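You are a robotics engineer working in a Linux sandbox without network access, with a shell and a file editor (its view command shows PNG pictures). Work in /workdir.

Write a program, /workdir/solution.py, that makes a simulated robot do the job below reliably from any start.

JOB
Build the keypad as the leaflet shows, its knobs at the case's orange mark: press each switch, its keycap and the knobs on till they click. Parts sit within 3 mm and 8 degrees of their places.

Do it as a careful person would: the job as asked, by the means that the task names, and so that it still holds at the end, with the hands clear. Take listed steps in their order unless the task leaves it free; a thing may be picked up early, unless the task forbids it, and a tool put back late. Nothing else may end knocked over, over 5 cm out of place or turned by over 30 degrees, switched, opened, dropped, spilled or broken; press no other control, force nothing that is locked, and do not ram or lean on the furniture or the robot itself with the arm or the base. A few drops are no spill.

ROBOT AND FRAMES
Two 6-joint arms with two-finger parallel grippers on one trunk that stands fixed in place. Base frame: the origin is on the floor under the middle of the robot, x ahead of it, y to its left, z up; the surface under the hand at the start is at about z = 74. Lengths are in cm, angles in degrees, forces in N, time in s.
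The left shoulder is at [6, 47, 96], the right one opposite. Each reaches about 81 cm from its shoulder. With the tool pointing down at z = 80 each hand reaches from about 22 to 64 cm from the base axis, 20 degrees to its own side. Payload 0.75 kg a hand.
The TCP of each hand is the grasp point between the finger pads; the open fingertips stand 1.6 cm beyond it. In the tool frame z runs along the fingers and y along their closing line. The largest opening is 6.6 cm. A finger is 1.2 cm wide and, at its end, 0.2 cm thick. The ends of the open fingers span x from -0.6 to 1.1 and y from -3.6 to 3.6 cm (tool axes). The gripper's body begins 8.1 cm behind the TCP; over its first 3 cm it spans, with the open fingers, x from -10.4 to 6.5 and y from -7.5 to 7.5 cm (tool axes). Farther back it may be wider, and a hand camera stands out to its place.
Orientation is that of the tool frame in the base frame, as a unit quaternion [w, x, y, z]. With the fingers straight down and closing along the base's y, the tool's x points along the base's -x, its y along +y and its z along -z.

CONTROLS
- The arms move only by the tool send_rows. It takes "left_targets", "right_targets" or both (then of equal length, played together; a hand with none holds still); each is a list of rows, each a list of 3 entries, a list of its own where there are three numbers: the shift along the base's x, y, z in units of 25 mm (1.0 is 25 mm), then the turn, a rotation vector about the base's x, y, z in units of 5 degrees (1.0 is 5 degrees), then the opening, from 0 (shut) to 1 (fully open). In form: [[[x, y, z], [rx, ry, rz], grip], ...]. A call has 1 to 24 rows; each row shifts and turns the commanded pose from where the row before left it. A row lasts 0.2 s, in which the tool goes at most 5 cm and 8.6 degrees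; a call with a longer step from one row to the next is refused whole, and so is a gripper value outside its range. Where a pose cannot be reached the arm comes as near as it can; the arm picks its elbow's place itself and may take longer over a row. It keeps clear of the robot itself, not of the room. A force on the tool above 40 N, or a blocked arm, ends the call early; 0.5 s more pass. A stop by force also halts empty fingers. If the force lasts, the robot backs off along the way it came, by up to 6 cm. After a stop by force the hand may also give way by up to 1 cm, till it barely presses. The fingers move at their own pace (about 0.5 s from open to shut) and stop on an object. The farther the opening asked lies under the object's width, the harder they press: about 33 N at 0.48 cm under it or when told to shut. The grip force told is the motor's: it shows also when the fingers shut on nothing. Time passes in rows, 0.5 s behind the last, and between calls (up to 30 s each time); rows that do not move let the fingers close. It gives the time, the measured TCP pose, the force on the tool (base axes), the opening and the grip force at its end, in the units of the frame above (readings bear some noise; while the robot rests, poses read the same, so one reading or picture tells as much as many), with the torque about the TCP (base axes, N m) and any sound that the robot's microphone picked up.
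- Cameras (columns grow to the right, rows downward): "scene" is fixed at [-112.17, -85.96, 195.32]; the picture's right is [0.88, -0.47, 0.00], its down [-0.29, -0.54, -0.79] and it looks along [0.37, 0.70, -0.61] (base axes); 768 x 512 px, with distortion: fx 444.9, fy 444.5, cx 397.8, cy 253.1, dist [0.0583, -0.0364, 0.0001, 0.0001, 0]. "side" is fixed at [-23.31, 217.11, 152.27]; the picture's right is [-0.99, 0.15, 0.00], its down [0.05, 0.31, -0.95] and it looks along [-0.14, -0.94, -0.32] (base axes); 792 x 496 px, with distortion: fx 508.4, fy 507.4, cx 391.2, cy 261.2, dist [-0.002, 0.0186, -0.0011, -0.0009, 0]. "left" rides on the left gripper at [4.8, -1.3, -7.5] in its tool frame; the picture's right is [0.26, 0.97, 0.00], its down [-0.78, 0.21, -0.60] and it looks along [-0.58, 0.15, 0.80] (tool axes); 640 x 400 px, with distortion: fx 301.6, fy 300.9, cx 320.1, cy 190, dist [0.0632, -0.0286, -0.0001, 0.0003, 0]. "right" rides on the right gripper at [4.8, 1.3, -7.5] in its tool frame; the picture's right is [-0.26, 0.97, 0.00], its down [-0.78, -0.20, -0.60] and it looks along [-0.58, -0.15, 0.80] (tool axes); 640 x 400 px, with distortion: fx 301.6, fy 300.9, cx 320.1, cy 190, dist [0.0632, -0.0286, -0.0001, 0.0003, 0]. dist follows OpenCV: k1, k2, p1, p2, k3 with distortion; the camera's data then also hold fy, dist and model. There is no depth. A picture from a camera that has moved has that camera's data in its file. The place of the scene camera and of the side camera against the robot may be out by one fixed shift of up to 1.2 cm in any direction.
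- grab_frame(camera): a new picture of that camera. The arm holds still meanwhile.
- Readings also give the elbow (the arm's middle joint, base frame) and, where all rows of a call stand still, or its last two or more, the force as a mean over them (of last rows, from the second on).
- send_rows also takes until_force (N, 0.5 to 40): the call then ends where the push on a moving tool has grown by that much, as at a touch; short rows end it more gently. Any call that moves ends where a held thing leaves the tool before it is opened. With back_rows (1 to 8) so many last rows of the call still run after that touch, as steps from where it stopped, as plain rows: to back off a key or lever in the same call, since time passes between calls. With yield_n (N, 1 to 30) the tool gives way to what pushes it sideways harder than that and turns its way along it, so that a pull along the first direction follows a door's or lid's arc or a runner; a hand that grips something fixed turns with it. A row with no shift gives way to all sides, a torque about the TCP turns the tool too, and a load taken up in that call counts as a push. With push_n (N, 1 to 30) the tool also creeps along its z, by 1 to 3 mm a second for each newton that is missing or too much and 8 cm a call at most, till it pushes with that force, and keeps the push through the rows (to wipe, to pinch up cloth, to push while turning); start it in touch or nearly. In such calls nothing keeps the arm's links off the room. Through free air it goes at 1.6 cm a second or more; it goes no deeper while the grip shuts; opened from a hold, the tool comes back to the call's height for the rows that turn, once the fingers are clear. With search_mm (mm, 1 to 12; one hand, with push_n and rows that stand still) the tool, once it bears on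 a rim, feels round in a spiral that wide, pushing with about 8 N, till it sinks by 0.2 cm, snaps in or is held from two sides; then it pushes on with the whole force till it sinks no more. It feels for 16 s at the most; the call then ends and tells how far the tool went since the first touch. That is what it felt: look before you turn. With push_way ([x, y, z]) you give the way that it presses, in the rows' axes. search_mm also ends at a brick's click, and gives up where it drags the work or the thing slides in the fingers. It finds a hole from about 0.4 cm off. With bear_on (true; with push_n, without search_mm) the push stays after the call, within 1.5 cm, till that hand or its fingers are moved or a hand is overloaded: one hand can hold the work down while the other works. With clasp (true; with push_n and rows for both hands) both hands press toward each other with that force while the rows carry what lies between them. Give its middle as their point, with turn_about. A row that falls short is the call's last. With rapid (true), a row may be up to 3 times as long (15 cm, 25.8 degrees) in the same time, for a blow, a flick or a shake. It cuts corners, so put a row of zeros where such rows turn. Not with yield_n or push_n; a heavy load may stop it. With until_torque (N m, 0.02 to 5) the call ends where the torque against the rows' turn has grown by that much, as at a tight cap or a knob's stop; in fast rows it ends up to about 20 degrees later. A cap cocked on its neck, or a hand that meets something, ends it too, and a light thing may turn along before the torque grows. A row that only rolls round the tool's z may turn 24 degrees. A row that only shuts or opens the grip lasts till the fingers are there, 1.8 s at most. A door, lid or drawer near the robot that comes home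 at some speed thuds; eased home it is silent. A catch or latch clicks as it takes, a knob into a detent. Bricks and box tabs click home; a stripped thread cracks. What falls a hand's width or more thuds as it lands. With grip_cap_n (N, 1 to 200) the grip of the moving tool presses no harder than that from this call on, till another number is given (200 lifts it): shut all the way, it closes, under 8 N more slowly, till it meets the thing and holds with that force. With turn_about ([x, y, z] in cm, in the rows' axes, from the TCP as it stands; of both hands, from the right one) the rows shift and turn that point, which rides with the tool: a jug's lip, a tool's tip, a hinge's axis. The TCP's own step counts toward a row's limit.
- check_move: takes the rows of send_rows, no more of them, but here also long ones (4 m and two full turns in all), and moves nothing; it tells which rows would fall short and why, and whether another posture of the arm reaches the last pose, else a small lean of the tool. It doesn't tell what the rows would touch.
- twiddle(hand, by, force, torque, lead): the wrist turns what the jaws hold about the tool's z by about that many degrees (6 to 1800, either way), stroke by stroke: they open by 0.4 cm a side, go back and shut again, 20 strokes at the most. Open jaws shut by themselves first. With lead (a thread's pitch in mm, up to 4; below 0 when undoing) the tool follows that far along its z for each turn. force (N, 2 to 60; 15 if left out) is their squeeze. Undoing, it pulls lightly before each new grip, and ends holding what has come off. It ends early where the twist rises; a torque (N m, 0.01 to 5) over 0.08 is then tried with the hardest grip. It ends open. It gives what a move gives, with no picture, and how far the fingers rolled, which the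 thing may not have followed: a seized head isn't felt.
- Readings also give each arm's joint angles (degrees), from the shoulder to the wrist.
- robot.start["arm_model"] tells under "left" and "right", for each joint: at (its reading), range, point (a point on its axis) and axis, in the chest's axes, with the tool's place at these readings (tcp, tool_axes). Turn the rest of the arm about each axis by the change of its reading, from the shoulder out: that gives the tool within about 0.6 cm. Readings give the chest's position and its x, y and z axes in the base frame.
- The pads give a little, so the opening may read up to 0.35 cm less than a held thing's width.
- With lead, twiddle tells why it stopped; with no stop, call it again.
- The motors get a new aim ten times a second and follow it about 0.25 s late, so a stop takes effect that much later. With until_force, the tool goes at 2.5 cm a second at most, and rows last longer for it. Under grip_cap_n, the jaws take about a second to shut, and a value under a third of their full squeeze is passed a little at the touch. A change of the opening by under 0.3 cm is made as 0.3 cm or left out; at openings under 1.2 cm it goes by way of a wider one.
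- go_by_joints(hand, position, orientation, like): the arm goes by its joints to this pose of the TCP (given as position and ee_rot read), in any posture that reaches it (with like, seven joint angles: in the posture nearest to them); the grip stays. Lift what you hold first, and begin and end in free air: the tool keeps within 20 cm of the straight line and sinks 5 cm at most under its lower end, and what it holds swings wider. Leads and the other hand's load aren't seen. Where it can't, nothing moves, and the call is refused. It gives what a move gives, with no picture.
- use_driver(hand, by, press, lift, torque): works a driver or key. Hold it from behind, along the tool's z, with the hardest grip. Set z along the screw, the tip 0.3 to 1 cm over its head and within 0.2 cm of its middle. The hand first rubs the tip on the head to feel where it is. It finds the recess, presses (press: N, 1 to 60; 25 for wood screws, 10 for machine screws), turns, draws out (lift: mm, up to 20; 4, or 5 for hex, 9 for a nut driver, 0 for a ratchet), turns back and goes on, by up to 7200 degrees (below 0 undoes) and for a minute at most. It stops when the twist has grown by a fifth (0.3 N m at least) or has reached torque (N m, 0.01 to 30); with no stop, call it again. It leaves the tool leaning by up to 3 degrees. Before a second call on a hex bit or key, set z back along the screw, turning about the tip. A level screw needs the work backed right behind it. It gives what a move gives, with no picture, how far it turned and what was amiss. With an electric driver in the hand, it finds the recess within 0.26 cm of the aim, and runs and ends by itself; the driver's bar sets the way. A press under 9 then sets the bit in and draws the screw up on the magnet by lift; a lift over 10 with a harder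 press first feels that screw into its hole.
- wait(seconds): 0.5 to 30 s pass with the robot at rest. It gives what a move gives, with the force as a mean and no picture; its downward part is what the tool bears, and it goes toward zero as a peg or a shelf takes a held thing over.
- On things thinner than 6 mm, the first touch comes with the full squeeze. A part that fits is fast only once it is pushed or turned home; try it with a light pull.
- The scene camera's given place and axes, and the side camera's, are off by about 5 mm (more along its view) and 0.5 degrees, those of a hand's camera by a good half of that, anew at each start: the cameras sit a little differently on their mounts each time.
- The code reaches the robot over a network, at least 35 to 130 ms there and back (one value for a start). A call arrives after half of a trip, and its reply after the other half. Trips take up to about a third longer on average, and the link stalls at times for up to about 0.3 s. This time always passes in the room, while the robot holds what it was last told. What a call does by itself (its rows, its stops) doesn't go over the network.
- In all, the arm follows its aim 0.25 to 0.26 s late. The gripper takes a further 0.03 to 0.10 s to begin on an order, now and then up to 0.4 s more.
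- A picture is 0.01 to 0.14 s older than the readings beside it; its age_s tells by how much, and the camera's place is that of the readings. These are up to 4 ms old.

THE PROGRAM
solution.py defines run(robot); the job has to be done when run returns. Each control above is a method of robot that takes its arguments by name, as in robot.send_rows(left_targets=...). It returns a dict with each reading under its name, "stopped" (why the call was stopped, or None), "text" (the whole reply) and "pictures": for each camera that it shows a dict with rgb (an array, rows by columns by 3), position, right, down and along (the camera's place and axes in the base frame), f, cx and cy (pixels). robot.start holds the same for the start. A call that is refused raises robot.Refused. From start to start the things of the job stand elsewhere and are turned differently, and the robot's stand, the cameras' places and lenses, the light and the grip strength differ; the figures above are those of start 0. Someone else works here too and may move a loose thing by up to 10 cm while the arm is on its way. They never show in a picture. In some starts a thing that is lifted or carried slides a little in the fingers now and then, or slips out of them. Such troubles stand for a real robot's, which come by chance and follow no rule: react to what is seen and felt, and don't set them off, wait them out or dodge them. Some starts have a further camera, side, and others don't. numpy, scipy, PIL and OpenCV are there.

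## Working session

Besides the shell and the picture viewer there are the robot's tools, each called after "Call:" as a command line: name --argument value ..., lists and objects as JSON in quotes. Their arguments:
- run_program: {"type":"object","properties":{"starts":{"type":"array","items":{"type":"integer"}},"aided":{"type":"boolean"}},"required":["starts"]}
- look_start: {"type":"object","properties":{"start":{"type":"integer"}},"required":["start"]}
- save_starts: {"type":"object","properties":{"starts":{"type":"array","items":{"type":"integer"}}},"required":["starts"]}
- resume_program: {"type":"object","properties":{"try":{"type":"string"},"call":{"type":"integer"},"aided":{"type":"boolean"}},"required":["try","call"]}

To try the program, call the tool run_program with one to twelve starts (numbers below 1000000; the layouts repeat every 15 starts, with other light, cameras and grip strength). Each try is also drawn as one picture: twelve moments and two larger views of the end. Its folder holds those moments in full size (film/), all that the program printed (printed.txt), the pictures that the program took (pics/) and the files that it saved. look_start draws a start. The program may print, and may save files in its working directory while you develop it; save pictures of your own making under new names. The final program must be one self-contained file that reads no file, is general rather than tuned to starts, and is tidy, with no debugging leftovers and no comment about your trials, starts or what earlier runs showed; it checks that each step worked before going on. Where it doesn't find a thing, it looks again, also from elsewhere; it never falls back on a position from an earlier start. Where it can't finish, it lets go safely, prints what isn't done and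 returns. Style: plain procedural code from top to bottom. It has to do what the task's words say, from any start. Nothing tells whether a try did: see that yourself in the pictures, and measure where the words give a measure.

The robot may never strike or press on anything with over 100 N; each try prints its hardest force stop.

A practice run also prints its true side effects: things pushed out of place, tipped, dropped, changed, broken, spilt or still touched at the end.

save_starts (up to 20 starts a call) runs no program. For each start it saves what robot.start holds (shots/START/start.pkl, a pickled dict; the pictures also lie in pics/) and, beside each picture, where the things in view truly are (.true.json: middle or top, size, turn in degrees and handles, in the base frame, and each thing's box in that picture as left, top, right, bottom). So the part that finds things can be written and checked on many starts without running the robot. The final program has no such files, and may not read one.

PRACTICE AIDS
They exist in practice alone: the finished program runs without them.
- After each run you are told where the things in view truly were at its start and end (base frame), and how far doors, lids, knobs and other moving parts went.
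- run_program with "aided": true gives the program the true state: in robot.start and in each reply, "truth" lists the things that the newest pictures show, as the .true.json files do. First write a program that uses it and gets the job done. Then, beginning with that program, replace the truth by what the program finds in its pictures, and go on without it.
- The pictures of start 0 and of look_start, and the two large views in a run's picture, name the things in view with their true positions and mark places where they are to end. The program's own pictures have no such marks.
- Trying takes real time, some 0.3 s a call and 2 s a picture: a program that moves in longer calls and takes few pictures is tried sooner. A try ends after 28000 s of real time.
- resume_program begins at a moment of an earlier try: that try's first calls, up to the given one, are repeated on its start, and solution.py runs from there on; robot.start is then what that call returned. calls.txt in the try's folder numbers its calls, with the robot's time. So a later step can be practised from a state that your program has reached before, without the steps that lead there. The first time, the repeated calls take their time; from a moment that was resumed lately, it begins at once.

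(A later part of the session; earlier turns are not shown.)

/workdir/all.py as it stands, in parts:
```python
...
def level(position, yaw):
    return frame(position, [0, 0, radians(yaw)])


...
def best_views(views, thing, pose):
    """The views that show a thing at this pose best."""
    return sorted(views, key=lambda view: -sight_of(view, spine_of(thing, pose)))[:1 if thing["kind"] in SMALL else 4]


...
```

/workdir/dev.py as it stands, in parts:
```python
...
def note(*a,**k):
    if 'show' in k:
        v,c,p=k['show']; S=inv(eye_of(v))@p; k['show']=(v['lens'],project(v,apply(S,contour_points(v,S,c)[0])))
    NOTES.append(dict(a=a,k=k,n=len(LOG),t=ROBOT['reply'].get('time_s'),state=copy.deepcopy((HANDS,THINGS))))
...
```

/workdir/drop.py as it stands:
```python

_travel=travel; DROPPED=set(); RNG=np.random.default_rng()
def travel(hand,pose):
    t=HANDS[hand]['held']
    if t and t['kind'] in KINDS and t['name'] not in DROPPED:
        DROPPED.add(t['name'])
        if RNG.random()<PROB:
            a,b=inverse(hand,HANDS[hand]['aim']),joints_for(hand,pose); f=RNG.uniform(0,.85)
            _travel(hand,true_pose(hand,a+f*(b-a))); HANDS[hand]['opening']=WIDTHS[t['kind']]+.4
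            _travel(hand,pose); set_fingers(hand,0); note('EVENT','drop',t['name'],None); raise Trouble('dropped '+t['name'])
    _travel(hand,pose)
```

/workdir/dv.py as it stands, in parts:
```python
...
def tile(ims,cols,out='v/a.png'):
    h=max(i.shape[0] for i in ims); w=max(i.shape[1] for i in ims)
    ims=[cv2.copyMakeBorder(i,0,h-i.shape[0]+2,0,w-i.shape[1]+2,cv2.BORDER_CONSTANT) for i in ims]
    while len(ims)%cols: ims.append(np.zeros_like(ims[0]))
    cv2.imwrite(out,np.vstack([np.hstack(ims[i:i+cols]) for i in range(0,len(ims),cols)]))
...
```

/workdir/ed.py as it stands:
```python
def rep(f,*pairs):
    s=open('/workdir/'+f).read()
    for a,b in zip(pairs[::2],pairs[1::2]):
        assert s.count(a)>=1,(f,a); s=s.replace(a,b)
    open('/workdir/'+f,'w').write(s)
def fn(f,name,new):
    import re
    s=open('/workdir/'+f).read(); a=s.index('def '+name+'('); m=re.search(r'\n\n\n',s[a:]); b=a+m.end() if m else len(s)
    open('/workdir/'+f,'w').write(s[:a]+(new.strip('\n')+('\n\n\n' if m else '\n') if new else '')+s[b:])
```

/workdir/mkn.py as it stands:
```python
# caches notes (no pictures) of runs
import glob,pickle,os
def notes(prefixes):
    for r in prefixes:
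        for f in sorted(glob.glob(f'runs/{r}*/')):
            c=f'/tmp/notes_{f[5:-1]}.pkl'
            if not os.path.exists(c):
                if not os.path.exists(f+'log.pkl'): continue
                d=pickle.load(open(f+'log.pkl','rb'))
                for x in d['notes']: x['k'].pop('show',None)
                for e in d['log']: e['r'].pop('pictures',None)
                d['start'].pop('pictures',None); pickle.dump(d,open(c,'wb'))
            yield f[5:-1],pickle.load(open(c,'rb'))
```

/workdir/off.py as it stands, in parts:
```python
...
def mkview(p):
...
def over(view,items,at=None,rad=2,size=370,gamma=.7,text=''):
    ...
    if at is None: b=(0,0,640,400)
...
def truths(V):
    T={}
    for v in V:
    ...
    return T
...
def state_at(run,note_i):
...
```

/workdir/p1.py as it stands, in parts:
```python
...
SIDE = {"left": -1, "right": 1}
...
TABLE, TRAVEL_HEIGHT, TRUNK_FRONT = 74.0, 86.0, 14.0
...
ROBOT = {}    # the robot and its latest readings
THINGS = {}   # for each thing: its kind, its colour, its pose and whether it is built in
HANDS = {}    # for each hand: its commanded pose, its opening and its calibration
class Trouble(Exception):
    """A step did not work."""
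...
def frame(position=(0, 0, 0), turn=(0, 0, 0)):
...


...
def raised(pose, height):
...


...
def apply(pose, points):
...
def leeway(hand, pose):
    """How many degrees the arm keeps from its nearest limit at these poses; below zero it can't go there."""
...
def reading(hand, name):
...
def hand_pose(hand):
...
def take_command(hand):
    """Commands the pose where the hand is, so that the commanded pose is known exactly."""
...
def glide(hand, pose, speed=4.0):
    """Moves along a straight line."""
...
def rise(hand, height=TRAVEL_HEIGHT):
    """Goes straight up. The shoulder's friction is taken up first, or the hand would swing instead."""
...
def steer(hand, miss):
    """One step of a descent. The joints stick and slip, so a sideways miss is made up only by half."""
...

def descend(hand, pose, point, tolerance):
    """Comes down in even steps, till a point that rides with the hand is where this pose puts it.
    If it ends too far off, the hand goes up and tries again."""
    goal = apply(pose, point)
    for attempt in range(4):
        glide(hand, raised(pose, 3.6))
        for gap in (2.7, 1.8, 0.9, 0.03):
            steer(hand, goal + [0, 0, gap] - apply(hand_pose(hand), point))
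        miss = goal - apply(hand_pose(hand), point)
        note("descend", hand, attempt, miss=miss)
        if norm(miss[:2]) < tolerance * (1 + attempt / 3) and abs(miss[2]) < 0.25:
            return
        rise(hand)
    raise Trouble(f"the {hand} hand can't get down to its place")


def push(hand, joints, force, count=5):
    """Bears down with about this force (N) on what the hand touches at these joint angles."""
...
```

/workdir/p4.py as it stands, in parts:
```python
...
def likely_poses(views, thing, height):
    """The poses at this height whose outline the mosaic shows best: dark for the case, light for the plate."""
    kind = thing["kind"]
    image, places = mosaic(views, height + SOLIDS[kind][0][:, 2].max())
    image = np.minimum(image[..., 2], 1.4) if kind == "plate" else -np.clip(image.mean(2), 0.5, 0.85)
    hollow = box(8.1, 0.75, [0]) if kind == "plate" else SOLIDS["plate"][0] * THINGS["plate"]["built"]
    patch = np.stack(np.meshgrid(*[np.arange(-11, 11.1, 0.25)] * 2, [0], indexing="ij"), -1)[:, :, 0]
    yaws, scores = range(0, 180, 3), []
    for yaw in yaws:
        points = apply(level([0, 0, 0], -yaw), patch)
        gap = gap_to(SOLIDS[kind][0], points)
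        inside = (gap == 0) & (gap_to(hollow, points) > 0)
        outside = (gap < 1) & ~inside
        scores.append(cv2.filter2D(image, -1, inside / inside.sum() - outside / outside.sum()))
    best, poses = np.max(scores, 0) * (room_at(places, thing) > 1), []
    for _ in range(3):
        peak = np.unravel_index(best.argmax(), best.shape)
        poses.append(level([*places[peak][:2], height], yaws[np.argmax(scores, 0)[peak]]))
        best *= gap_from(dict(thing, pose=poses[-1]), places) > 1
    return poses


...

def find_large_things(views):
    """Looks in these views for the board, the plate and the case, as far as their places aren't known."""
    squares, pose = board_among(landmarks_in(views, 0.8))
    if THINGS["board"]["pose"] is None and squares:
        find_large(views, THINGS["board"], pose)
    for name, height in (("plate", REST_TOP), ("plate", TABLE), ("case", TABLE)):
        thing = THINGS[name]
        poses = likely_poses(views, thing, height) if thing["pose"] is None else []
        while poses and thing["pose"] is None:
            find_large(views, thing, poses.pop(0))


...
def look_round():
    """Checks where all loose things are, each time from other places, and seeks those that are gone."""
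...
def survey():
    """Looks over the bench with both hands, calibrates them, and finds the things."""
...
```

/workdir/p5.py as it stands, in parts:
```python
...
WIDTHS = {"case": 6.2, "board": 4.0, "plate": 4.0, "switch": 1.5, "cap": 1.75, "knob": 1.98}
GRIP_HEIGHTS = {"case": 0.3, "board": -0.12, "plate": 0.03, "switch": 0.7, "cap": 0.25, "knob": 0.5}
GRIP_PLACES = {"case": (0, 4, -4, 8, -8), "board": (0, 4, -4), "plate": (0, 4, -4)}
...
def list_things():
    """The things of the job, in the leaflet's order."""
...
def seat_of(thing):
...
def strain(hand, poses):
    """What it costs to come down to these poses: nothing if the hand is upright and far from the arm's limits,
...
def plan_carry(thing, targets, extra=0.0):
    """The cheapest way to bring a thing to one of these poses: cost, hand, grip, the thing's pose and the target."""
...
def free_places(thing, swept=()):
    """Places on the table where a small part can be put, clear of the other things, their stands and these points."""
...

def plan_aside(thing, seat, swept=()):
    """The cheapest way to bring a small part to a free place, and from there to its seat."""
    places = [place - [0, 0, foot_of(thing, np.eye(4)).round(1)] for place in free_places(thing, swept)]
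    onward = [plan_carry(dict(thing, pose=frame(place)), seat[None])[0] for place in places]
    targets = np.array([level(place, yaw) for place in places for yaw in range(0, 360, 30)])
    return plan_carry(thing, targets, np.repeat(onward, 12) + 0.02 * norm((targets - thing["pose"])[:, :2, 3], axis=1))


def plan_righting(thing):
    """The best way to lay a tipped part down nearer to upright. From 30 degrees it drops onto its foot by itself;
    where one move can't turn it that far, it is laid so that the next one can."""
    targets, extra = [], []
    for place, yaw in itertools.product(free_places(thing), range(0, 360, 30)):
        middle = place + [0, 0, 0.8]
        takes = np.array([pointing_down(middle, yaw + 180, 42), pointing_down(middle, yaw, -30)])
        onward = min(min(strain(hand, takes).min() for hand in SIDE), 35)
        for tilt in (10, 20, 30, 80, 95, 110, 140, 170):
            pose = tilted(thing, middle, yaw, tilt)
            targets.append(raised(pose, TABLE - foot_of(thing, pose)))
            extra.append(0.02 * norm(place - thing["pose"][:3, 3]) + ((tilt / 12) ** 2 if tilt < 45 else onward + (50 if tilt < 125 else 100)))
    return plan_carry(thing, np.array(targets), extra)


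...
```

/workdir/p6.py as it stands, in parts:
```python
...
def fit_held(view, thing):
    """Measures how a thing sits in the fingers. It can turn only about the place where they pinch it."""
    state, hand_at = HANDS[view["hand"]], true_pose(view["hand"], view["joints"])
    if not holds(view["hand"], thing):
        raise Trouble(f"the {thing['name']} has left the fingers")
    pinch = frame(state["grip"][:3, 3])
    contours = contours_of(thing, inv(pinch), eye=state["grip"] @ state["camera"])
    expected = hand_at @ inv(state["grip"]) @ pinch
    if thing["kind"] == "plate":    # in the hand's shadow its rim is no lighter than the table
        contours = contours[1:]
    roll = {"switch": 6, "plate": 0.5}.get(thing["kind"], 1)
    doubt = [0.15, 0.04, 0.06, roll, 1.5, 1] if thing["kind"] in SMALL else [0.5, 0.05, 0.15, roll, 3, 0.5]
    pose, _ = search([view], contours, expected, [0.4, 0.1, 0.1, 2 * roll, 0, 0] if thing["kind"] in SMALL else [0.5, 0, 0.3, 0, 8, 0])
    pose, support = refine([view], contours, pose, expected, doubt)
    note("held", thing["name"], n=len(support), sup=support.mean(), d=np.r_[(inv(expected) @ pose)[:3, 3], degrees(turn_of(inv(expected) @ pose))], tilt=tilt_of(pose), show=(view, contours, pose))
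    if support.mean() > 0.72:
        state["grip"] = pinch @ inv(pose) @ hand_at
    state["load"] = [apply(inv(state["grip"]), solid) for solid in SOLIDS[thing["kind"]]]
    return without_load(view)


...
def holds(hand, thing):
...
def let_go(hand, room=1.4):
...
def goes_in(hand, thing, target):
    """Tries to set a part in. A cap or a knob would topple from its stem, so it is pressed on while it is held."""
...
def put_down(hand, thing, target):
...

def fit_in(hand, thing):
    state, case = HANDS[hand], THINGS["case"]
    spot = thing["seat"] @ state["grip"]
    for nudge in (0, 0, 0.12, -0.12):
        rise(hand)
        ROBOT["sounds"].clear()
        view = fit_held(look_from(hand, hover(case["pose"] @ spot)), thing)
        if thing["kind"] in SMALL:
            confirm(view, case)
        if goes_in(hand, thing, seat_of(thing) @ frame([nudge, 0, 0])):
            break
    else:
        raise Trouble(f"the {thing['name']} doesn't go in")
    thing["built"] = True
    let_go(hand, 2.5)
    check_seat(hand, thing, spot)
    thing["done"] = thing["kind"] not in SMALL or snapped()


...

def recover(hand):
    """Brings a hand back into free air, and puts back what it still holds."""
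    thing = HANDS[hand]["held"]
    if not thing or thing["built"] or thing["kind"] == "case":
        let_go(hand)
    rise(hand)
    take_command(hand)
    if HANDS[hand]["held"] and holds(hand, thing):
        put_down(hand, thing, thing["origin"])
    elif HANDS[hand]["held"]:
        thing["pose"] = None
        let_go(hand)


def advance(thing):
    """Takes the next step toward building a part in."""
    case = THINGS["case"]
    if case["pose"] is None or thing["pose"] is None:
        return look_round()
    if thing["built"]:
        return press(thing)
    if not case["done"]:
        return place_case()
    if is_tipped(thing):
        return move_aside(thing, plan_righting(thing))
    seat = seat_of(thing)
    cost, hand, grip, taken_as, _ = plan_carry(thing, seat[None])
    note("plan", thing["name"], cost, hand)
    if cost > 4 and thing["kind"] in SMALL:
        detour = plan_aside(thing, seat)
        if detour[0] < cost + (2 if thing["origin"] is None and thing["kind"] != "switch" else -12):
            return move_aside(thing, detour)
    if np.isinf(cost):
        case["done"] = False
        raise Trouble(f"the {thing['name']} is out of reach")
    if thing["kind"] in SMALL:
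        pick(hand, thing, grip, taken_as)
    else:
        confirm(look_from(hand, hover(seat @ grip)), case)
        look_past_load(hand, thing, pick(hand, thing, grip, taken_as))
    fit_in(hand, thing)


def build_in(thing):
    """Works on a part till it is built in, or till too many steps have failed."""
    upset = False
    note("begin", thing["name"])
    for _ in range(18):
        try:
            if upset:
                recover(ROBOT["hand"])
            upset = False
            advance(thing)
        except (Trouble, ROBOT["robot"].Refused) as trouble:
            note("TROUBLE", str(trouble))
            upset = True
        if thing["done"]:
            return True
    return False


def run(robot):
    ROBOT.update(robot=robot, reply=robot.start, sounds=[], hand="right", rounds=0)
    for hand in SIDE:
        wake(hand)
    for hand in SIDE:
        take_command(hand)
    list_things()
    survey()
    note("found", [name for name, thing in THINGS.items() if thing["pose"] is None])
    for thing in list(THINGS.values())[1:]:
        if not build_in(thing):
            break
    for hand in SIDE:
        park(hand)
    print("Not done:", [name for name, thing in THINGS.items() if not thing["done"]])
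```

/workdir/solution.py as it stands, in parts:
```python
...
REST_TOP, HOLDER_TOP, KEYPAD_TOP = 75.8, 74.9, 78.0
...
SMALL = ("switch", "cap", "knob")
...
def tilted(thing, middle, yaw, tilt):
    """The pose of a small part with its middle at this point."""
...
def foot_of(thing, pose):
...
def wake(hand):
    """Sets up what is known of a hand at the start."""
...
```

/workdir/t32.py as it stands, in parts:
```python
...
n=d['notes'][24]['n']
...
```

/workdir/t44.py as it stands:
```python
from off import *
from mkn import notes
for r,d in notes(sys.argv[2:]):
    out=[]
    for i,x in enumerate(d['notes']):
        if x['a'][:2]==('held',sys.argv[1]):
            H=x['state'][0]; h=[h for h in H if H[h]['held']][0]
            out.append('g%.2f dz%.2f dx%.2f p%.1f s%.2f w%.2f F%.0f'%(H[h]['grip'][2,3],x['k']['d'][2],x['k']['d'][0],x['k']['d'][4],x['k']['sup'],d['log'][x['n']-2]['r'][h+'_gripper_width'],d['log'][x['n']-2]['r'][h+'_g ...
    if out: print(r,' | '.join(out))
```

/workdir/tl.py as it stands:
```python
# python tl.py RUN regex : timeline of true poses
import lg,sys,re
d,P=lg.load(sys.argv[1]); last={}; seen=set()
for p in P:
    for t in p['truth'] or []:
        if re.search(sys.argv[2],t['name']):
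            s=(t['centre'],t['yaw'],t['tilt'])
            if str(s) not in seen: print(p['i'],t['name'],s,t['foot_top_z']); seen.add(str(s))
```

```bash
cd /workdir && python t44.py plate 03 04 2>&1 | cut -c1-260 | tail -30; python tl.py 040_start55/ 'switch plate' | head -12
```

```text
030_start30 g0.02 dz0.00 dx0.01 p-0.3 s0.74 w3.92 F33 | g0.02 dz0.17 dx0.04 p-0.2 s0.80 w3.92 F33
030_start31 g0.28 dz0.12 dx-0.04 p0.1 s0.86 w3.94 F20 | g0.16 dz0.16 dx0.07 p-0.5 s0.82 w3.94 F20
030_start32 g-0.08 dz0.13 dx0.07 p-0.6 s0.87 w3.91 F33 | g-0.21 dz-0.06 dx0.00 p0.2 s0.62 w3.91 F33
030_start33 g-0.12 dz0.04 dx-0.02 p1.0 s0.90 w3.91 F33 | g-0.16 dz0.14 dx-0.01 p-0.1 s0.66 w3.91 F32
030_start34 g-0.10 dz0.03 dx0.03 p-0.2 s0.87 w3.92 F33 | g-0.13 dz0.08 dx0.03 p-0.1 s0.88 w3.92 F33
030_start37 g0.03 dz0.07 dx0.00 p0.2 s0.84 w3.94 F28 | g-0.04 dz-0.03 dx0.02 p-0.5 s0.83 w3.94 F28
033_start22 g-0.13 dz0.04 dx-0.02 p0.4 s0.77 w3.94 F28 | g-0.17 dz0.03 dx-0.01 p0.2 s0.69 w3.94 F28 | g-0.20 dz-0.01 dx0.01 p-0.0 s0.53 w3.94 F28 | g0.04 dz0.05 dx-0.02 p0.4 s0.80 w3.94 F28 | g-0.01 dz0.04 dx-0.02 p0.2 s0.67 w3.94 F28 | g-0.05 dz-0.03 dx0.01 p
033_start33 g0.11 dz-0.00 dx-0.01 p0.6 s0.88 w3.93 F33 | g0.11 dz0.07 dx-0.01 p0.8 s0.65 w3.93 F33
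033_start36 g0.17 dz-0.02 dx0.06 p0.3 s0.77 w3.94 F31 | g0.19 dz0.01 dx-0.00 p0.0 s0.75 w3.94 F31 | g0.18 dz-0.01 dx-0.00 p0.1 s0.73 w3.94 F31 | g0.18 dz-0.21 dx-0.01 p0.8 s0.67 w3.94 F31 | g0.40 dz-0.12 dx-0.01 p-0.3 s0.71 w3.94 F30 | g0.52 dz-0.29 dx0.01 p0.
033_start38 g-0.03 dz-0.02 dx-0.05 p0.3 s0.78 w3.93 F33
033_start39 g0.10 dz0.00 dx-0.11 p0.5 s0.76 w3.94 F32 | g0.10 dz0.12 dx-0.02 p-0.1 s0.86 w3.94 F32
033_start42 g0.18 dz0.04 dx0.03 p-0.1 s0.84 w3.92 F33 | g0.13 dz0.10 dx-0.04 p0.0 s0.77 w3.92 F33
034_start14 g-0.05 dz-0.03 dx-0.00 p0.1 s0.94 w3.94 F23 | g-0.02 dz0.03 dx0.01 p-0.1 s0.78 w3.94 F23
034_start22 g-0.09 dz-0.02 dx0.01 p0.1 s0.95 w3.94 F28 | g-0.06 dz-0.01 dx-0.00 p-0.1 s0.72 w3.94 F28
034_start36 g-0.01 dz-0.03 dx-0.00 p-0.1 s0.94 w3.94 F31 | g0.01 dz-0.42 dx0.07 p0.0 s0.73 w3.90 F30
034_start38 g0.08 dz-0.03 dx0.02 p0.4 s0.96 w3.93 F33 | g0.11 dz0.00 dx0.00 p-0.0 s0.90 w3.93 F34
040_start49 g0.04 dz-0.04 dx-0.03 p-0.1 s0.98 w3.94 F26 | g0.08 dz-0.19 dx-0.09 p1.1 s0.89 w3.94 F26
040_start55 g-0.08 dz-0.02 dx0.01 p0.1 s0.96 w3.94 F31 | g-0.06 dz-0.46 dx-0.00 p-0.9 s0.72 w3.94 F30
5 switch plate ([59.9, 29.7, 76.0], -104.0, 0) [75.8, 76.3]
168 switch plate ([59.8, 29.7, 76.0], -104.0, 0) [75.8, 76.3]
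173 switch plate ([45.3, 4.1, 85.2], 106.0, 1) [84.8, 85.5]
178 switch plate ([34.1, -2.2, 80.6], 136.0, 0) [80.3, 80.9]
190 switch plate ([33.9, -2.0, 75.9], 136.0, 0) [75.7, 76.2]
443 switch plate ([34.0, -1.9, 75.9], 136.0, 0) [75.7, 76.2]
1229 switch plate ([33.8, -2.2, 75.9], 136.0, 0) [75.7, 76.2]
1253 switch plate ([33.8, -2.1, 75.9], 136.0, 0) [75.7, 76.2]
```

```bash
cd /workdir && python - <<'E'
from ed import *
fn('p1.py','descend','''
def descend(hand, pose, point, tolerance):
    """Comes down in even steps, till a point that rides with the hand is where this pose puts it.
    If it ends too far off, the hand goes up and tries again, allowing for a part of the miss."""
    goal, allowance = apply(pose, point), np.zeros(3)
    for attempt in range(5):
        glide(hand, frame(allowance) @ raised(pose, 3.6))
        for gap in (2.7, 1.8, 0.9, 0.03):
            steer(hand, goal + allowance + [0, 0, gap] - apply(hand_pose(hand), point))
        miss = goal - apply(hand_pose(hand), point)
        note("descend", hand, attempt, miss=miss)
        if norm(miss[:2]) < tolerance * (1 + attempt / 4) and abs(miss[2]) < 0.25:
            return
        allowance[:2] += np.clip(0.5 * miss[:2], -0.15, 0.15)
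        rise(hand)
    raise Trouble(f"the {hand} hand can't get down to its place")
''')
rep('p5.py','"plate": 0.03','"plate": -0.05')
rep('p6.py','''    if support.mean() > 0.72:
        state["grip"]''','''    if len(support) > 15 and support.mean() > 0.6:
        state["grip"]''','''        if goes_in(hand, thing, seat_of(thing) @ frame([nudge, 0, 0])):
''','''        if goes_in(hand, thing, within_reach(hand, seat_of(thing) @ frame([nudge, 0, 0]))):
''','def fit_in(','''def within_reach(hand, target):
    """A target for what the hand holds, tilted a little if the thing has turned in the fingers and the arm needs that."""
    tilts = np.array(list(itertools.product(range(-9, 10, 3), range(-9, 10, 3), [0])))
    targets = np.array([target @ frame(turn=radians(tilt)) for tilt in tilts])
    margin = np.minimum(*[leeway(hand, raised(targets @ HANDS[hand]["grip"], height)) for height in (0, 5)])
    return targets[(norm(tilts, axis=1) - 5 * np.minimum(margin, 0)).argmin()]


def fit_in(''')
fn('p6.py','recover','''
def recover(hand):
    """Brings a hand back into free air. What it still holds goes back, or on a free place if it is small."""
    thing = HANDS[hand]["held"]
    if thing and not holds(hand, thing):
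        thing["pose"] = None
    if not thing or thing["pose"] is None or thing["kind"] == "case":
        let_go(hand)
    rise(hand)
    take_command(hand)
    if HANDS[hand]["held"]:
        places = free_places(thing) if thing["kind"] in SMALL else []
        targets = np.array([lying(thing, place, yaw, 0) for place in places for yaw in range(0, 360, 30)] + [thing["origin"]])
        put_down(hand, thing, targets[-1 - strain(hand, targets[::-1] @ HANDS[hand]["grip"]).argmin()])


def unload(hand):
    """Lowers a hand till what it holds rests on whatever lies below, and lets go."""
    HANDS[hand]["held"]["pose"] = None
    for _ in range(30):
        if reading(hand, "ft_force")[2] < 8 and hand_pose(hand)[2, 3] > TABLE + 0.8:
            steer(hand, np.array([0, 0, -0.7]))
    let_go(hand)
''')
rep('p6.py','''np.array([lying(thing, place, yaw, 0) for place in places for yaw in range(0, 360, 30)] + [thing["origin"]])
        put_down(hand, thing, targets[-1 - strain(hand, targets[::-1] @ HANDS[hand]["grip"]).argmin()])''','''np.array([thing["origin"]] + [lying(thing, place, yaw, 0) for place in places for yaw in range(0, 360, 30)])
        put_down(hand, thing, targets[strain(hand, targets @ HANDS[hand]["grip"]).argmin()])''',
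'''    if case["pose"] is None or thing["pose"] is None:
        return look_round()
''','''    missing = [name for name, other in THINGS.items() if other["pose"] is None]
    if len(missing) == len(THINGS):
        return survey()
    if "case" in missing or thing["name"] in missing or (missing and not ROBOT["rounds"]):
        return look_round()
''')
fn('p6.py','build_in','''
def succeeds(step, subject):
    """Takes a step, and tells whether it went without trouble."""
    try:
        step(subject)
    except (Trouble, ROBOT["robot"].Refused) as trouble:
        note("TROUBLE", str(trouble))
        return False
    return True


def build_in(thing):
    """Works on a part till it is built in, or till that has taken too many steps. The hands end empty."""
    note("begin", thing["name"])
    for _ in range(18):
        if not succeeds(advance, thing):
            hand = ROBOT["hand"]
            if not any(succeeds(recover, hand) for _ in range(3)) and HANDS[hand]["held"]:
                succeeds(unload, hand)
        if thing["done"]:
            return True
    return False
''')
fn('p6.py','run','''
def run(robot):
    ROBOT.update(robot=robot, reply=robot.start, sounds=[], hand="right", rounds=0)
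    list_things()
    for hand in SIDE:
        wake(hand)
    for hand in SIDE:
        succeeds(take_command, hand)
    parts = [thing for thing in THINGS.values() if thing["kind"] != "case"]
    for part in parts:
        if not build_in(part):
            break
    for hand in SIDE:
        succeeds(park, hand)
    left = [part["name"] for part in parts if not part["done"]]
    print("Not built in: " + ", ".join(left) if left else "The keypad is built.")
''')
fn('p5.py','plan_aside','''
def lying(thing, place, yaw, tilt):
    """The pose of a small part that touches the table at this place."""
    pose = tilted(thing, place, yaw, tilt)
    return raised(pose, TABLE - foot_of(thing, pose))


def plan_aside(thing, seat, swept=()):
    """The cheapest way to bring a small part to a free place, and from there to its seat."""
    places = free_places(thing, swept)
    onward = [plan_carry(dict(thing, pose=lying(thing, place, 0, 0)), seat[None])[0] for place in places]
    targets = np.array([lying(thing, place, yaw, 0) for place in places for yaw in range(0, 360, 30)])
    return plan_carry(thing, targets, np.repeat(onward, 12) + 0.02 * norm((targets - thing["pose"])[:, :2, 3], axis=1))
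''')
rep('p5.py','''            pose = tilted(thing, middle, yaw, tilt)
            targets.append(raised(pose, TABLE - foot_of(thing, pose)))
''','''            targets.append(lying(thing, place, yaw, tilt))
''')
rep('p4.py','(("plate", REST_TOP), ("plate", TABLE), ("case", TABLE))','(("plate", REST_TOP), ("plate", TABLE), ("case", TABLE), ("board", TABLE))',
'''    find_large_things(views)


''','''    find_large_things(views)
    note("found", [name for name, thing in THINGS.items() if thing["pose"] is None])


''','dark for the case, light for the plate','light for the plate, else dark','SOLIDS["plate"][0] * THINGS["plate"]["built"]','SOLIDS["plate"][0] * THINGS["plate"]["built"]')
E
sed -i 's/^def run(robot):\n    try: _run/XX/' dev.py; sh mk; (echo "KINDS=('board','plate'); PROB=1"; cat drop.py; echo "
_bi=build_in
def build_in(t): return t['kind'] in KINDS and _bi(t)") >> solution.py
```

```text
(no output)
```

Call:
run_program --starts '[46,47,48,50,56,57]' --aided true

```text
start 46: the program ran to its end; ended at 640 s after 367 calls; force stops 0; side effects: none; picture: runs/042_start46/film.png
truly, at the start (base frame, cm): keypad case middle [55.5, 2.9, 75.1], turned -140.0 degrees; keypad board middle [56.4, 24.7, 76.7], turned -84.0 degrees; switch plate middle [64.3, 25.5, 76.0], turned -84.0 degrees; red key switch middle [57.1, -30.3, 75.6], turned -102.0 degrees; green key switch middle [56.4, -33.8, 75.6], turned -102.0 degrees; blue key switch middle [58.6, -23.2, 75.6], turned -102.0 degrees; purple key switch middle [57.9, -26.7, 75.6], turned -102.0 degrees; yellow keycap middle [45.5, -19.6, 74.5], turned -68.0 degrees; green keycap middle [52.5, -10.1, 74.5], turned -111.0 degrees; blue keycap middle [36.3, -33.1, 74.5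], turned 96.0 degrees; purple keycap middle [42.7, -25.4, 74.5], turned -96.0 degrees; brass knob middle [47.1, -26.3, 74.8], turned 28.0 degrees; switch holder middle [57.9, -26.7, 74.4], turned -102.0 degrees; plate rest middle [60.4, 25.1, 74.9], turned -84.0 degrees
truly, at the end (base frame, cm): keypad case middle [33.2, -2.5, 75.1], turned 39.0 degrees; keypad board middle [33.2, -2.6, 76.4], turned 39.0 degrees; switch plate middle [33.2, -2.5, 75.9], turned 39.0 degrees; yellow key switch middle [59.4, -19.7, 75.6], turned -102.0 degrees; green key switch middle [56.4, -33.8, 75.6], turned -102.0 degrees; yellow keycap middle [45.5, -19.6, 74.5], turned -68.0 degrees; blue keycap middle [36.3, -33.1, 74.5], turned 96.0 degrees; purple keycap middle [42.7, -25.4, 74.5], turned -96.0 degrees; gold thumb nut middle [46.0, 65.0, 74.6], turned -90.0 degrees; lithium cell middle [53.8, 62.3, 77.6], turned -90.0 degrees; lithium cell middle [53.8, 67.5, 77.6], turned -90.0 degrees; lithium cell middle [59.2, 62.3, 77.6], turned -90.0 degrees; switch holder middle [57.9, -26.7, 74.4], turned -102.0 degrees; plate rest middle [60.3, 25.2, 74.9], turned -85.0 degrees; cell block middle [56.5, 67.5, 74.8], turned -90.0 degrees; lithium cell middle [59.2, 67.5, 77.6], turned -90.0 degrees
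Not built in: red switch, yellow switch, green switch, blue switch, purple switch, red cap, yellow cap, green cap, blue cap, purple cap, inner knob, outer knob
['dropped board', 'dropped plate', 'the plate is out of reach']

start 47: the program ran to its end; ended at 1601 s after 1008 calls; force stops 0; side effects: none; picture: runs/042_start47/film.png
truly, at the start (base frame, cm): keypad case middle [45.5, 9.5, 75.1], turned 164.0 degrees; keypad board middle [39.2, 29.9, 76.7], turned -117.0 degrees; switch plate middle [46.3, 26.3, 76.0], turned -117.0 degrees; red key switch middle [62.4, -20.8, 75.6], turned -83.0 degrees; yellow key switch middle [61.2, -10.1, 75.6], turned -83.0 degrees; green key switch middle [62.8, -24.4, 75.6], turned -83.0 degrees; blue key switch middle [61.6, -13.7, 75.6], turned -83.0 degrees; purple key switch middle [62.0, -17.2, 75.6], turned -83.0 degrees; red keycap middle [46.5, -10.8, 74.5], turned 117.0 degrees; yellow keycap middle [40.6, -14.3, 74.5], turned 93.0 degrees; green keycap middle [55.0, -1.7, 74.5], turned 137.0 degrees; blue keycap middle [53.4, -34.8, 74.5], turned 6.0 degrees; purple keycap middle [52.7, -18.1, 74.5], turned -65.0 degrees; brass knob middle [47.4, -5.9, 74.8], turned -122.0 degrees; brass knob middle [29.5, -14.1, 74.8], turned 138.0 degrees; plate rest middle [42.8, 28.1, 74.9], turned -117.0 degrees
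truly, at the end (base frame, cm): keypad case middle [31.2, 0.0, 75.1], turned 128.0 degrees; keypad board middle [31.2, 0.0, 76.4], turned 128.0 degrees; switch plate middle [31.6, -0.8, 76.0], turned -178.0 degrees; red key switch middle [62.4, -20.8, 75.6], turned -83.0 degrees; yellow key switch middle [61.2, -10.1, 75.6], turned -83.0 degrees; green key switch middle [62.8, -24.4, 75.6], turned -83.0 degrees; blue key switch middle [61.6, -13.7, 75.6], turned -83.0 degrees; purple key switch middle [62.0, -17.2, 75.6], turned -83.0 degrees; red keycap middle [46.5, -10.8, 74.5], turned 117.0 degrees; yellow keycap middle [40.6, -14.3, 74.5], turned 93.0 degrees; green keycap middle [55.0, -1.7, 74.5], turned 137.0 degrees; blue keycap middle [53.4, -34.8, 74.5], turned 6.0 degrees; purple keycap middle [52.7, -18.1, 74.5], turned -65.0 degrees; brass knob middle [47.4, -5.9, 74.8], turned -122.0 degrees; brass knob middle [29.5, -14.1, 74.8], turned 138.0 degrees; plate rest middle [42.8, 28.1, 74.9], turned -117.0 degrees
Not built in: plate, red switch, yellow switch, green switch, blue switch, purple switch, red cap, yellow cap, green cap, blue cap, purple cap, inner knob, outer knob
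['dropped board', 'dropped plate']

start 48: the program ran to its end; ended at 573 s after 335 calls; force stops 0; side effects: none; picture: runs/042_start48/film.png
truly, at the start (base frame, cm): keypad case middle [50.0, 12.3, 75.1], turned -28.0 degrees; keypad board middle [36.4, 30.2, 76.7], turned -56.0 degrees; switch plate middle [43.0, 34.8, 76.0], turned -56.0 degrees; red key switch middle [60.2, -20.8, 75.6], turned -93.0 degrees; green key switch middle [60.0, -24.4, 75.6], turned -93.0 degrees; blue key switch middle [60.5, -13.6, 75.6], turned -93.0 degrees; purple key switch middle [60.4, -17.2, 75.6], turned -93.0 degrees; red keycap middle [47.4, -9.7, 74.5], turned 98.0 degrees; yellow keycap middle [44.8, -21.3, 74.5], turned 103.0 degrees; green keycap middle [58.2, 0.3, 74.5], turned 110.0 degrees; blue keycap middle [47.1, -16.8, 74.5], turned -82.0 degrees; purple keycap middle [39.8, -19.3, 74.5], turned -73.0 degrees; brass knob middle [47.2, -4.1, 74.8], turned -9.0 degrees; brass knob middle [38.9, -4.3, 74.8], turned -19.0 degrees; switch holder middle [60.4, -17.2, 74.4], turned -93.0 degrees; plate rest middle [39.7, 32.5, 74.9], turned -56.0 degrees
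truly, at the end (base frame, cm): keypad case middle [30.6, -3.6, 75.1], turned 67.0 degrees; keypad board middle [30.6, -3.6, 76.4], turned 67.0 degrees; switch plate middle [30.6, -3.6, 75.9], turned 67.0 degrees; red keycap middle [47.4, -9.7, 74.5], turned 98.0 degrees; yellow keycap middle [44.8, -21.3, 74.5], turned 103.0 degrees; green keycap middle [58.2, 0.3, 74.5], turned 110.0 degrees; blue keycap middle [47.1, -16.8, 74.5], turned -82.0 degrees; purple keycap middle [39.8, -19.3, 74.5], turned -73.0 degrees; brass knob middle [47.3, -4.2, 74.8], turned -9.0 degrees; brass knob middle [38.9, -4.3, 74.8], turned -19.0 degrees; plate rest middle [39.7, 32.5, 74.9], turned -56.0 degrees; gold thumb nut middle [46.0, 70.0, 74.6], turned -90.0 degrees; lithium cell middle [53.8, 67.3, 77.6], turned -90.0 degrees; lithium cell middle [59.2, 67.3, 77.6], turned -90.0 degrees; lithium cell middle [53.8, 72.5, 77.6], turned -90.0 degrees; cell block middle [56.5, 72.5, 74.8], turned -90.0 degrees
Not built in: red switch, yellow switch, green switch, blue switch, purple switch, red cap, yellow cap, green cap, blue cap, purple cap, inner knob, outer knob
['dropped board', 'dropped plate']

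start 50: the program ran to its end; ended at 2064 s after 1183 calls; force stops 0; side effects: none; picture: runs/042_start50/film.png
truly, at the start (base frame, cm): keypad case middle [52.5, 3.6, 75.1], turned -15.0 degrees; keypad board middle [50.5, 28.1, 76.7], turned -72.0 degrees; switch plate middle [58.1, 30.5, 76.0], turned -72.0 degrees; red key switch middle [60.0, -24.8, 75.6], turned -102.0 degrees; green key switch middle [59.2, -28.4, 75.6], turned -102.0 degrees; purple key switch middle [60.7, -21.3, 75.6], turned -102.0 degrees; red keycap middle [44.2, -6.0, 74.5], turned 3.0 degrees; yellow keycap middle [43.1, -21.8, 74.5], turned -59.0 degrees; blue keycap middle [49.4, -29.5, 74.5], turned -40.0 degrees; purple keycap middle [51.9, -21.4, 74.5], turned 123.0 degrees; brass knob middle [53.7, -15.4, 74.8], turned -92.0 degrees; brass knob middle [39.8, -15.7, 74.8], turned 132.0 degrees; switch holder middle [60.7, -21.3, 74.4], turned -102.0 degrees; plate rest middle [54.3, 29.3, 74.9], turned -72.0 degrees
truly, at the end (base frame, cm): keypad case middle [34.0, -1.1, 75.1], turned 19.0 degrees; keypad board middle [34.0, -1.1, 76.4], turned 19.0 degrees; switch plate middle [48.4, 19.1, 76.0], turned 140.0 degrees; yellow key switch middle [62.2, -14.3, 75.6], turned -102.0 degrees; blue key switch middle [61.4, -17.8, 75.6], turned -102.0 degrees; red keycap middle [44.2, -6.0, 74.5], turned 3.0 degrees; yellow keycap middle [43.1, -21.8, 74.5], turned -59.0 degrees; blue keycap middle [49.4, -29.5, 74.5], turned -40.0 degrees; purple keycap middle [51.9, -21.4, 74.5], turned 123.0 degrees; brass knob middle [53.7, -15.4, 74.8], turned -92.0 degrees; brass knob middle [39.8, -15.7, 74.8], turned 132.0 degrees; gold thumb nut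 middle [46.0, 65.0, 74.6], turned -90.0 degrees; lithium cell middle [53.8, 62.3, 77.6], turned -90.0 degrees; plate rest middle [54.3, 29.3, 74.9], turned -72.0 degrees; lithium cell middle [53.8, 67.5, 77.6], turned -90.0 degrees; lithium cell middle [59.2, 62.3, 77.6], turned -90.0 degrees
Not built in: plate, red switch, yellow switch, green switch, blue switch, purple switch, red cap, yellow cap, green cap, blue cap, purple cap, inner knob, outer knob
["the case isn't where it was", 'dropped board', 'dropped plate']

start 56: the program ran to its end; ended at 1253 s after 768 calls; force stops 0; side effects: none; picture: runs/042_start56/film.png
truly, at the start (base frame, cm): keypad case middle [52.7, 14.5, 75.1], turned 165.0 degrees; keypad board middle [40.2, 35.2, 76.7], turned -96.0 degrees; switch plate middle [48.2, 34.3, 76.0], turned -96.0 degrees; red key switch middle [60.2, -22.4, 75.6], turned -86.0 degrees; yellow key switch middle [59.6, -11.6, 75.6], turned -86.0 degrees; green key switch middle [60.5, -26.0, 75.6], turned -86.0 degrees; blue key switch middle [59.8, -15.2, 75.6], turned -86.0 degrees; purple key switch middle [60.0, -18.8, 75.6], turned -86.0 degrees; red keycap middle [37.5, -6.9, 74.5], turned -173.0 degrees; yellow keycap middle [46.9, -19.7, 74.5], turned 107.0 degrees; green keycap middle [55.1, 5.8, 74.5], turned 128.0 degrees; blue keycap middle [61.9, -31.8, 74.5], turned 113.0 degrees; purple keycap middle [51.9, -5.2, 74.5], turned 107.0 degrees; brass knob middle [40.2, 1.7, 74.8], turned -9.0 degrees; brass knob middle [41.2, -14.3, 74.8], turned -11.0 degrees; plate rest middle [44.2, 34.7, 74.9], turned -96.0 degrees
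truly, at the end (base frame, cm): keypad case middle [30.2, 5.9, 75.1], turned -100.0 degrees; keypad board middle [45.9, 32.1, 75.3], turned -102.0 degrees; switch plate middle [48.9, 34.2, 76.0], turned -99.0 degrees; red key switch middle [60.2, -22.4, 75.6], turned -86.0 degrees; yellow key switch middle [59.6, -11.6, 75.6], turned -86.0 degrees; green key switch middle [60.5, -26.0, 75.6], turned -86.0 degrees; blue key switch middle [59.8, -15.2, 75.6], turned -86.0 degrees; purple key switch middle [60.0, -18.8, 75.6], turned -86.0 degrees; red keycap middle [37.5, -6.9, 74.5], turned -173.0 degrees; yellow keycap middle [46.9, -19.7, 74.5], turned 107.0 degrees; green keycap middle [55.1, 5.8, 74.5], turned 128.0 degrees; blue keycap middle [61.9, -31.8, 74.5], turned 113.0 degrees; purple keycap middle [51.9, -5.2, 74.5], turned 107.0 degrees; brass knob middle [40.2, 1.7, 74.8], turned -9.0 degrees; brass knob middle [41.2, -14.3, 74.8], turned -11.0 degrees; plate rest middle [44.2, 34.7, 74.9], turned -96.0 degrees
Not built in: board, plate, red switch, yellow switch, green switch, blue switch, purple switch, red cap, yellow cap, green cap, blue cap, purple cap, inner knob, outer knob
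['dropped board']

start 57: the program ran to its end; ended at 707 s after 409 calls; force stops 0; side effects: none; picture: runs/042_start57/film.png
truly, at the start (base frame, cm): keypad case middle [43.1, -1.0, 75.1], turned -7.0 degrees; keypad board middle [51.2, 21.1, 76.7], turned -100.0 degrees; switch plate middle [59.0, 19.8, 76.0], turned -100.0 degrees; red key switch middle [62.5, -24.2, 75.6], turned -97.0 degrees; yellow key switch middle [63.9, -13.5, 75.6], turned -97.0 degrees; green key switch middle [62.1, -27.8, 75.6], turned -97.0 degrees; blue key switch middle [63.4, -17.1, 75.6], turned -97.0 degrees; purple key switch middle [63.0, -20.6, 75.6], turned -97.0 degrees; red keycap middle [44.8, -25.1, 74.5], turned 114.0 degrees; yellow keycap middle [55.5, -21.1, 74.5], turned 42.0 degrees; green keycap middle [57.1, -8.1, 74.5], turned -134.0 degrees; blue keycap middle [56.3, -28.2, 74.5], turned 95.0 degrees; purple keycap middle [54.6, -14.2, 74.5], turned 3.0 degrees; brass knob middle [46.5, -18.8, 74.8], turned -127.0 degrees; brass knob middle [39.3, -22.6, 74.8], turned 84.0 degrees; switch holder middle [63.0, -20.6, 74.4], turned -97.0 degrees
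truly, at the end (base frame, cm): keypad case middle [33.4, -4.2, 75.1], turned -31.0 degrees; keypad board middle [33.4, -4.2, 76.4], turned -31.0 degrees; switch plate middle [33.4, -4.2, 75.9], turned -31.0 degrees; red key switch middle [62.5, -24.2, 75.6], turned -97.0 degrees; yellow key switch middle [63.9, -13.5, 75.6], turned -97.0 degrees; green key switch middle [62.1, -27.8, 75.6], turned -97.0 degrees; blue key switch middle [63.4, -17.1, 75.6], turned -97.0 degrees; purple key switch middle [63.0, -20.6, 75.6], turned -97.0 degrees; red keycap middle [44.8, -25.1, 74.5], turned 114.0 degrees; yellow keycap middle [55.5, -21.1, 74.5], turned 42.0 degrees; green keycap middle [57.1, -8.1, 74.5], turned -134.0 degrees; blue keycap middle [56.3, -28.2, 74.5], turned 95.0 degrees; purple keycap middle [54.6, -14.2, 74.5], turned 3.0 degrees; brass knob middle [46.5, -18.8, 74.8], turned -127.0 degrees; brass knob middle [39.3, -22.6, 74.8], turned 84.0 degrees; lithium cell middle [53.8, 57.3, 77.6], turned -90.0 degrees
Not built in: red switch, yellow switch, green switch, blue switch, purple switch, red cap, yellow cap, green cap, blue cap, purple cap, inner knob, outer knob
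['dropped board', "the board isn't where it was", 'dropped plate']
```

```bash
cd /workdir; for s in 47 50 56; do python nt.py 042_start$s/ 'TROU|ends|fit (plate|board|case)|found' | grep -A9 "dropped $( [ $s = 56 ] && echo board || echo plate)" | cut -c1-150; done; cat > t45.py <<'E'
from off import *
ims=[]
for r,nm in [a.split(':') for a in sys.argv[1:]]:
    d,P=state_at(r+'/',-1); V=[mkview(p) for p in P[-14:]]; t=[t for n,t in truths(V).items() if n.endswith(nm)][0]; print(t)
    for v in best_views(V,THINGS[nm],level(t['centre'],t['yaw']))[:2]: ims.append(over(v,[],at=t['centre'],rad=13,size=260))
tile(ims,6)
E
python t45.py 042_start47:plate 042_start50:plate 042_start56:board
```

```text
#80 c257 TROUBLE dropped plate 
#81 c303 fit case False n=1760 sup=0.67 moved=[-0.02 -0.02 -0.14] yaw=-0.04 tilt=0.11
#94 c303 ends plate scores=[0.47 0.99]
#95 c303 fit plate True n=1896 sup=0.98 moved=[-0.07 0.04 -0.13] yaw=0.01 tilt=0.22
#96 c303 ends case scores=[0.00 0.50]
#97 c303 fit case False n=1579 sup=0.14 moved=[0.09 0.05 -0.07] yaw=-0.15 tilt=0.13
#98 c303 ends case scores=[0.00 0.00]
#99 c303 ends case scores=[0.00 0.00]
#100 c347 fit plate True n=1889 sup=0.99 moved=[-0.04 -0.00 -0.03] yaw=-0.03 tilt=0.26
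#113 c347 ends case scores=[0.00 0.04]
#98 c319 TROUBLE dropped plate 
#99 c366 fit case True n=1744 sup=0.99 moved=[-0.02 0.08 0.02] yaw=0.10 tilt=0.22
#112 c366 ends plate scores=[0.03 0.16]
#113 c366 fit plate False n=1297 sup=0.22 moved=[0.06 0.00 -0.01] yaw=-0.62 tilt=35.02
#114 c366 ends plate scores=[0.11 0.15]
#115 c366 ends plate scores=[0.00 0.01]
#116 c366 ends plate scores=[0.00 0.00]
#117 c366 ends plate scores=[0.00 0.01]
#118 c366 ends plate scores=[0.00 0.00]
#119 c366 found [plate] 
#39 c133 TROUBLE dropped board 
#40 c179 fit case True n=946 sup=0.96 moved=[-0.04 -0.10 -0.20] yaw=-0.06 tilt=0.07
#41 c179 fit plate True n=1584 sup=0.94 moved=[0.71 -0.08 -0.05] yaw=-2.46 tilt=0.06
#54 c179 ends board scores=[0.00 0.00]
#55 c179 ends board scores=[0.10 0.11]
#56 c179 ends board scores=[0.04 0.07]
#59 c194 found [board] 
#60 c239 fit case True n=918 sup=0.97 moved=[0.02 0.01 0.03] yaw=-0.01 tilt=0.06
#61 c239 fit plate True n=1559 sup=0.94 moved=[0.01 -0.00 -0.03] yaw=-0.07 tilt=0.15
#74 c239 ends board scores=[0.00 0.00]
{'name': 'switch plate', 'centre': [31.6, -0.8, 76.0], 'size': [18.0, 4.0, 0.5], 'yaw': -178.0, 'tilt': 0, 'foot_top_z': [75.7, 76.2]}
{'name': 'switch plate', 'centre': [48.4, 19.1, 76.0], 'size': [18.0, 4.0, 0.5], 'yaw': 140.0, 'tilt': 90, 'foot_top_z': [74.0, 78.0]}
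{'name': 'keypad board', 'centre': [45.9, 32.1, 75.3], 'size': [18.0, 4.0, 1.8], 'yaw': -102.0, 'tilt': 139, 'foot_top_z': [73.3, 77.3]}
```

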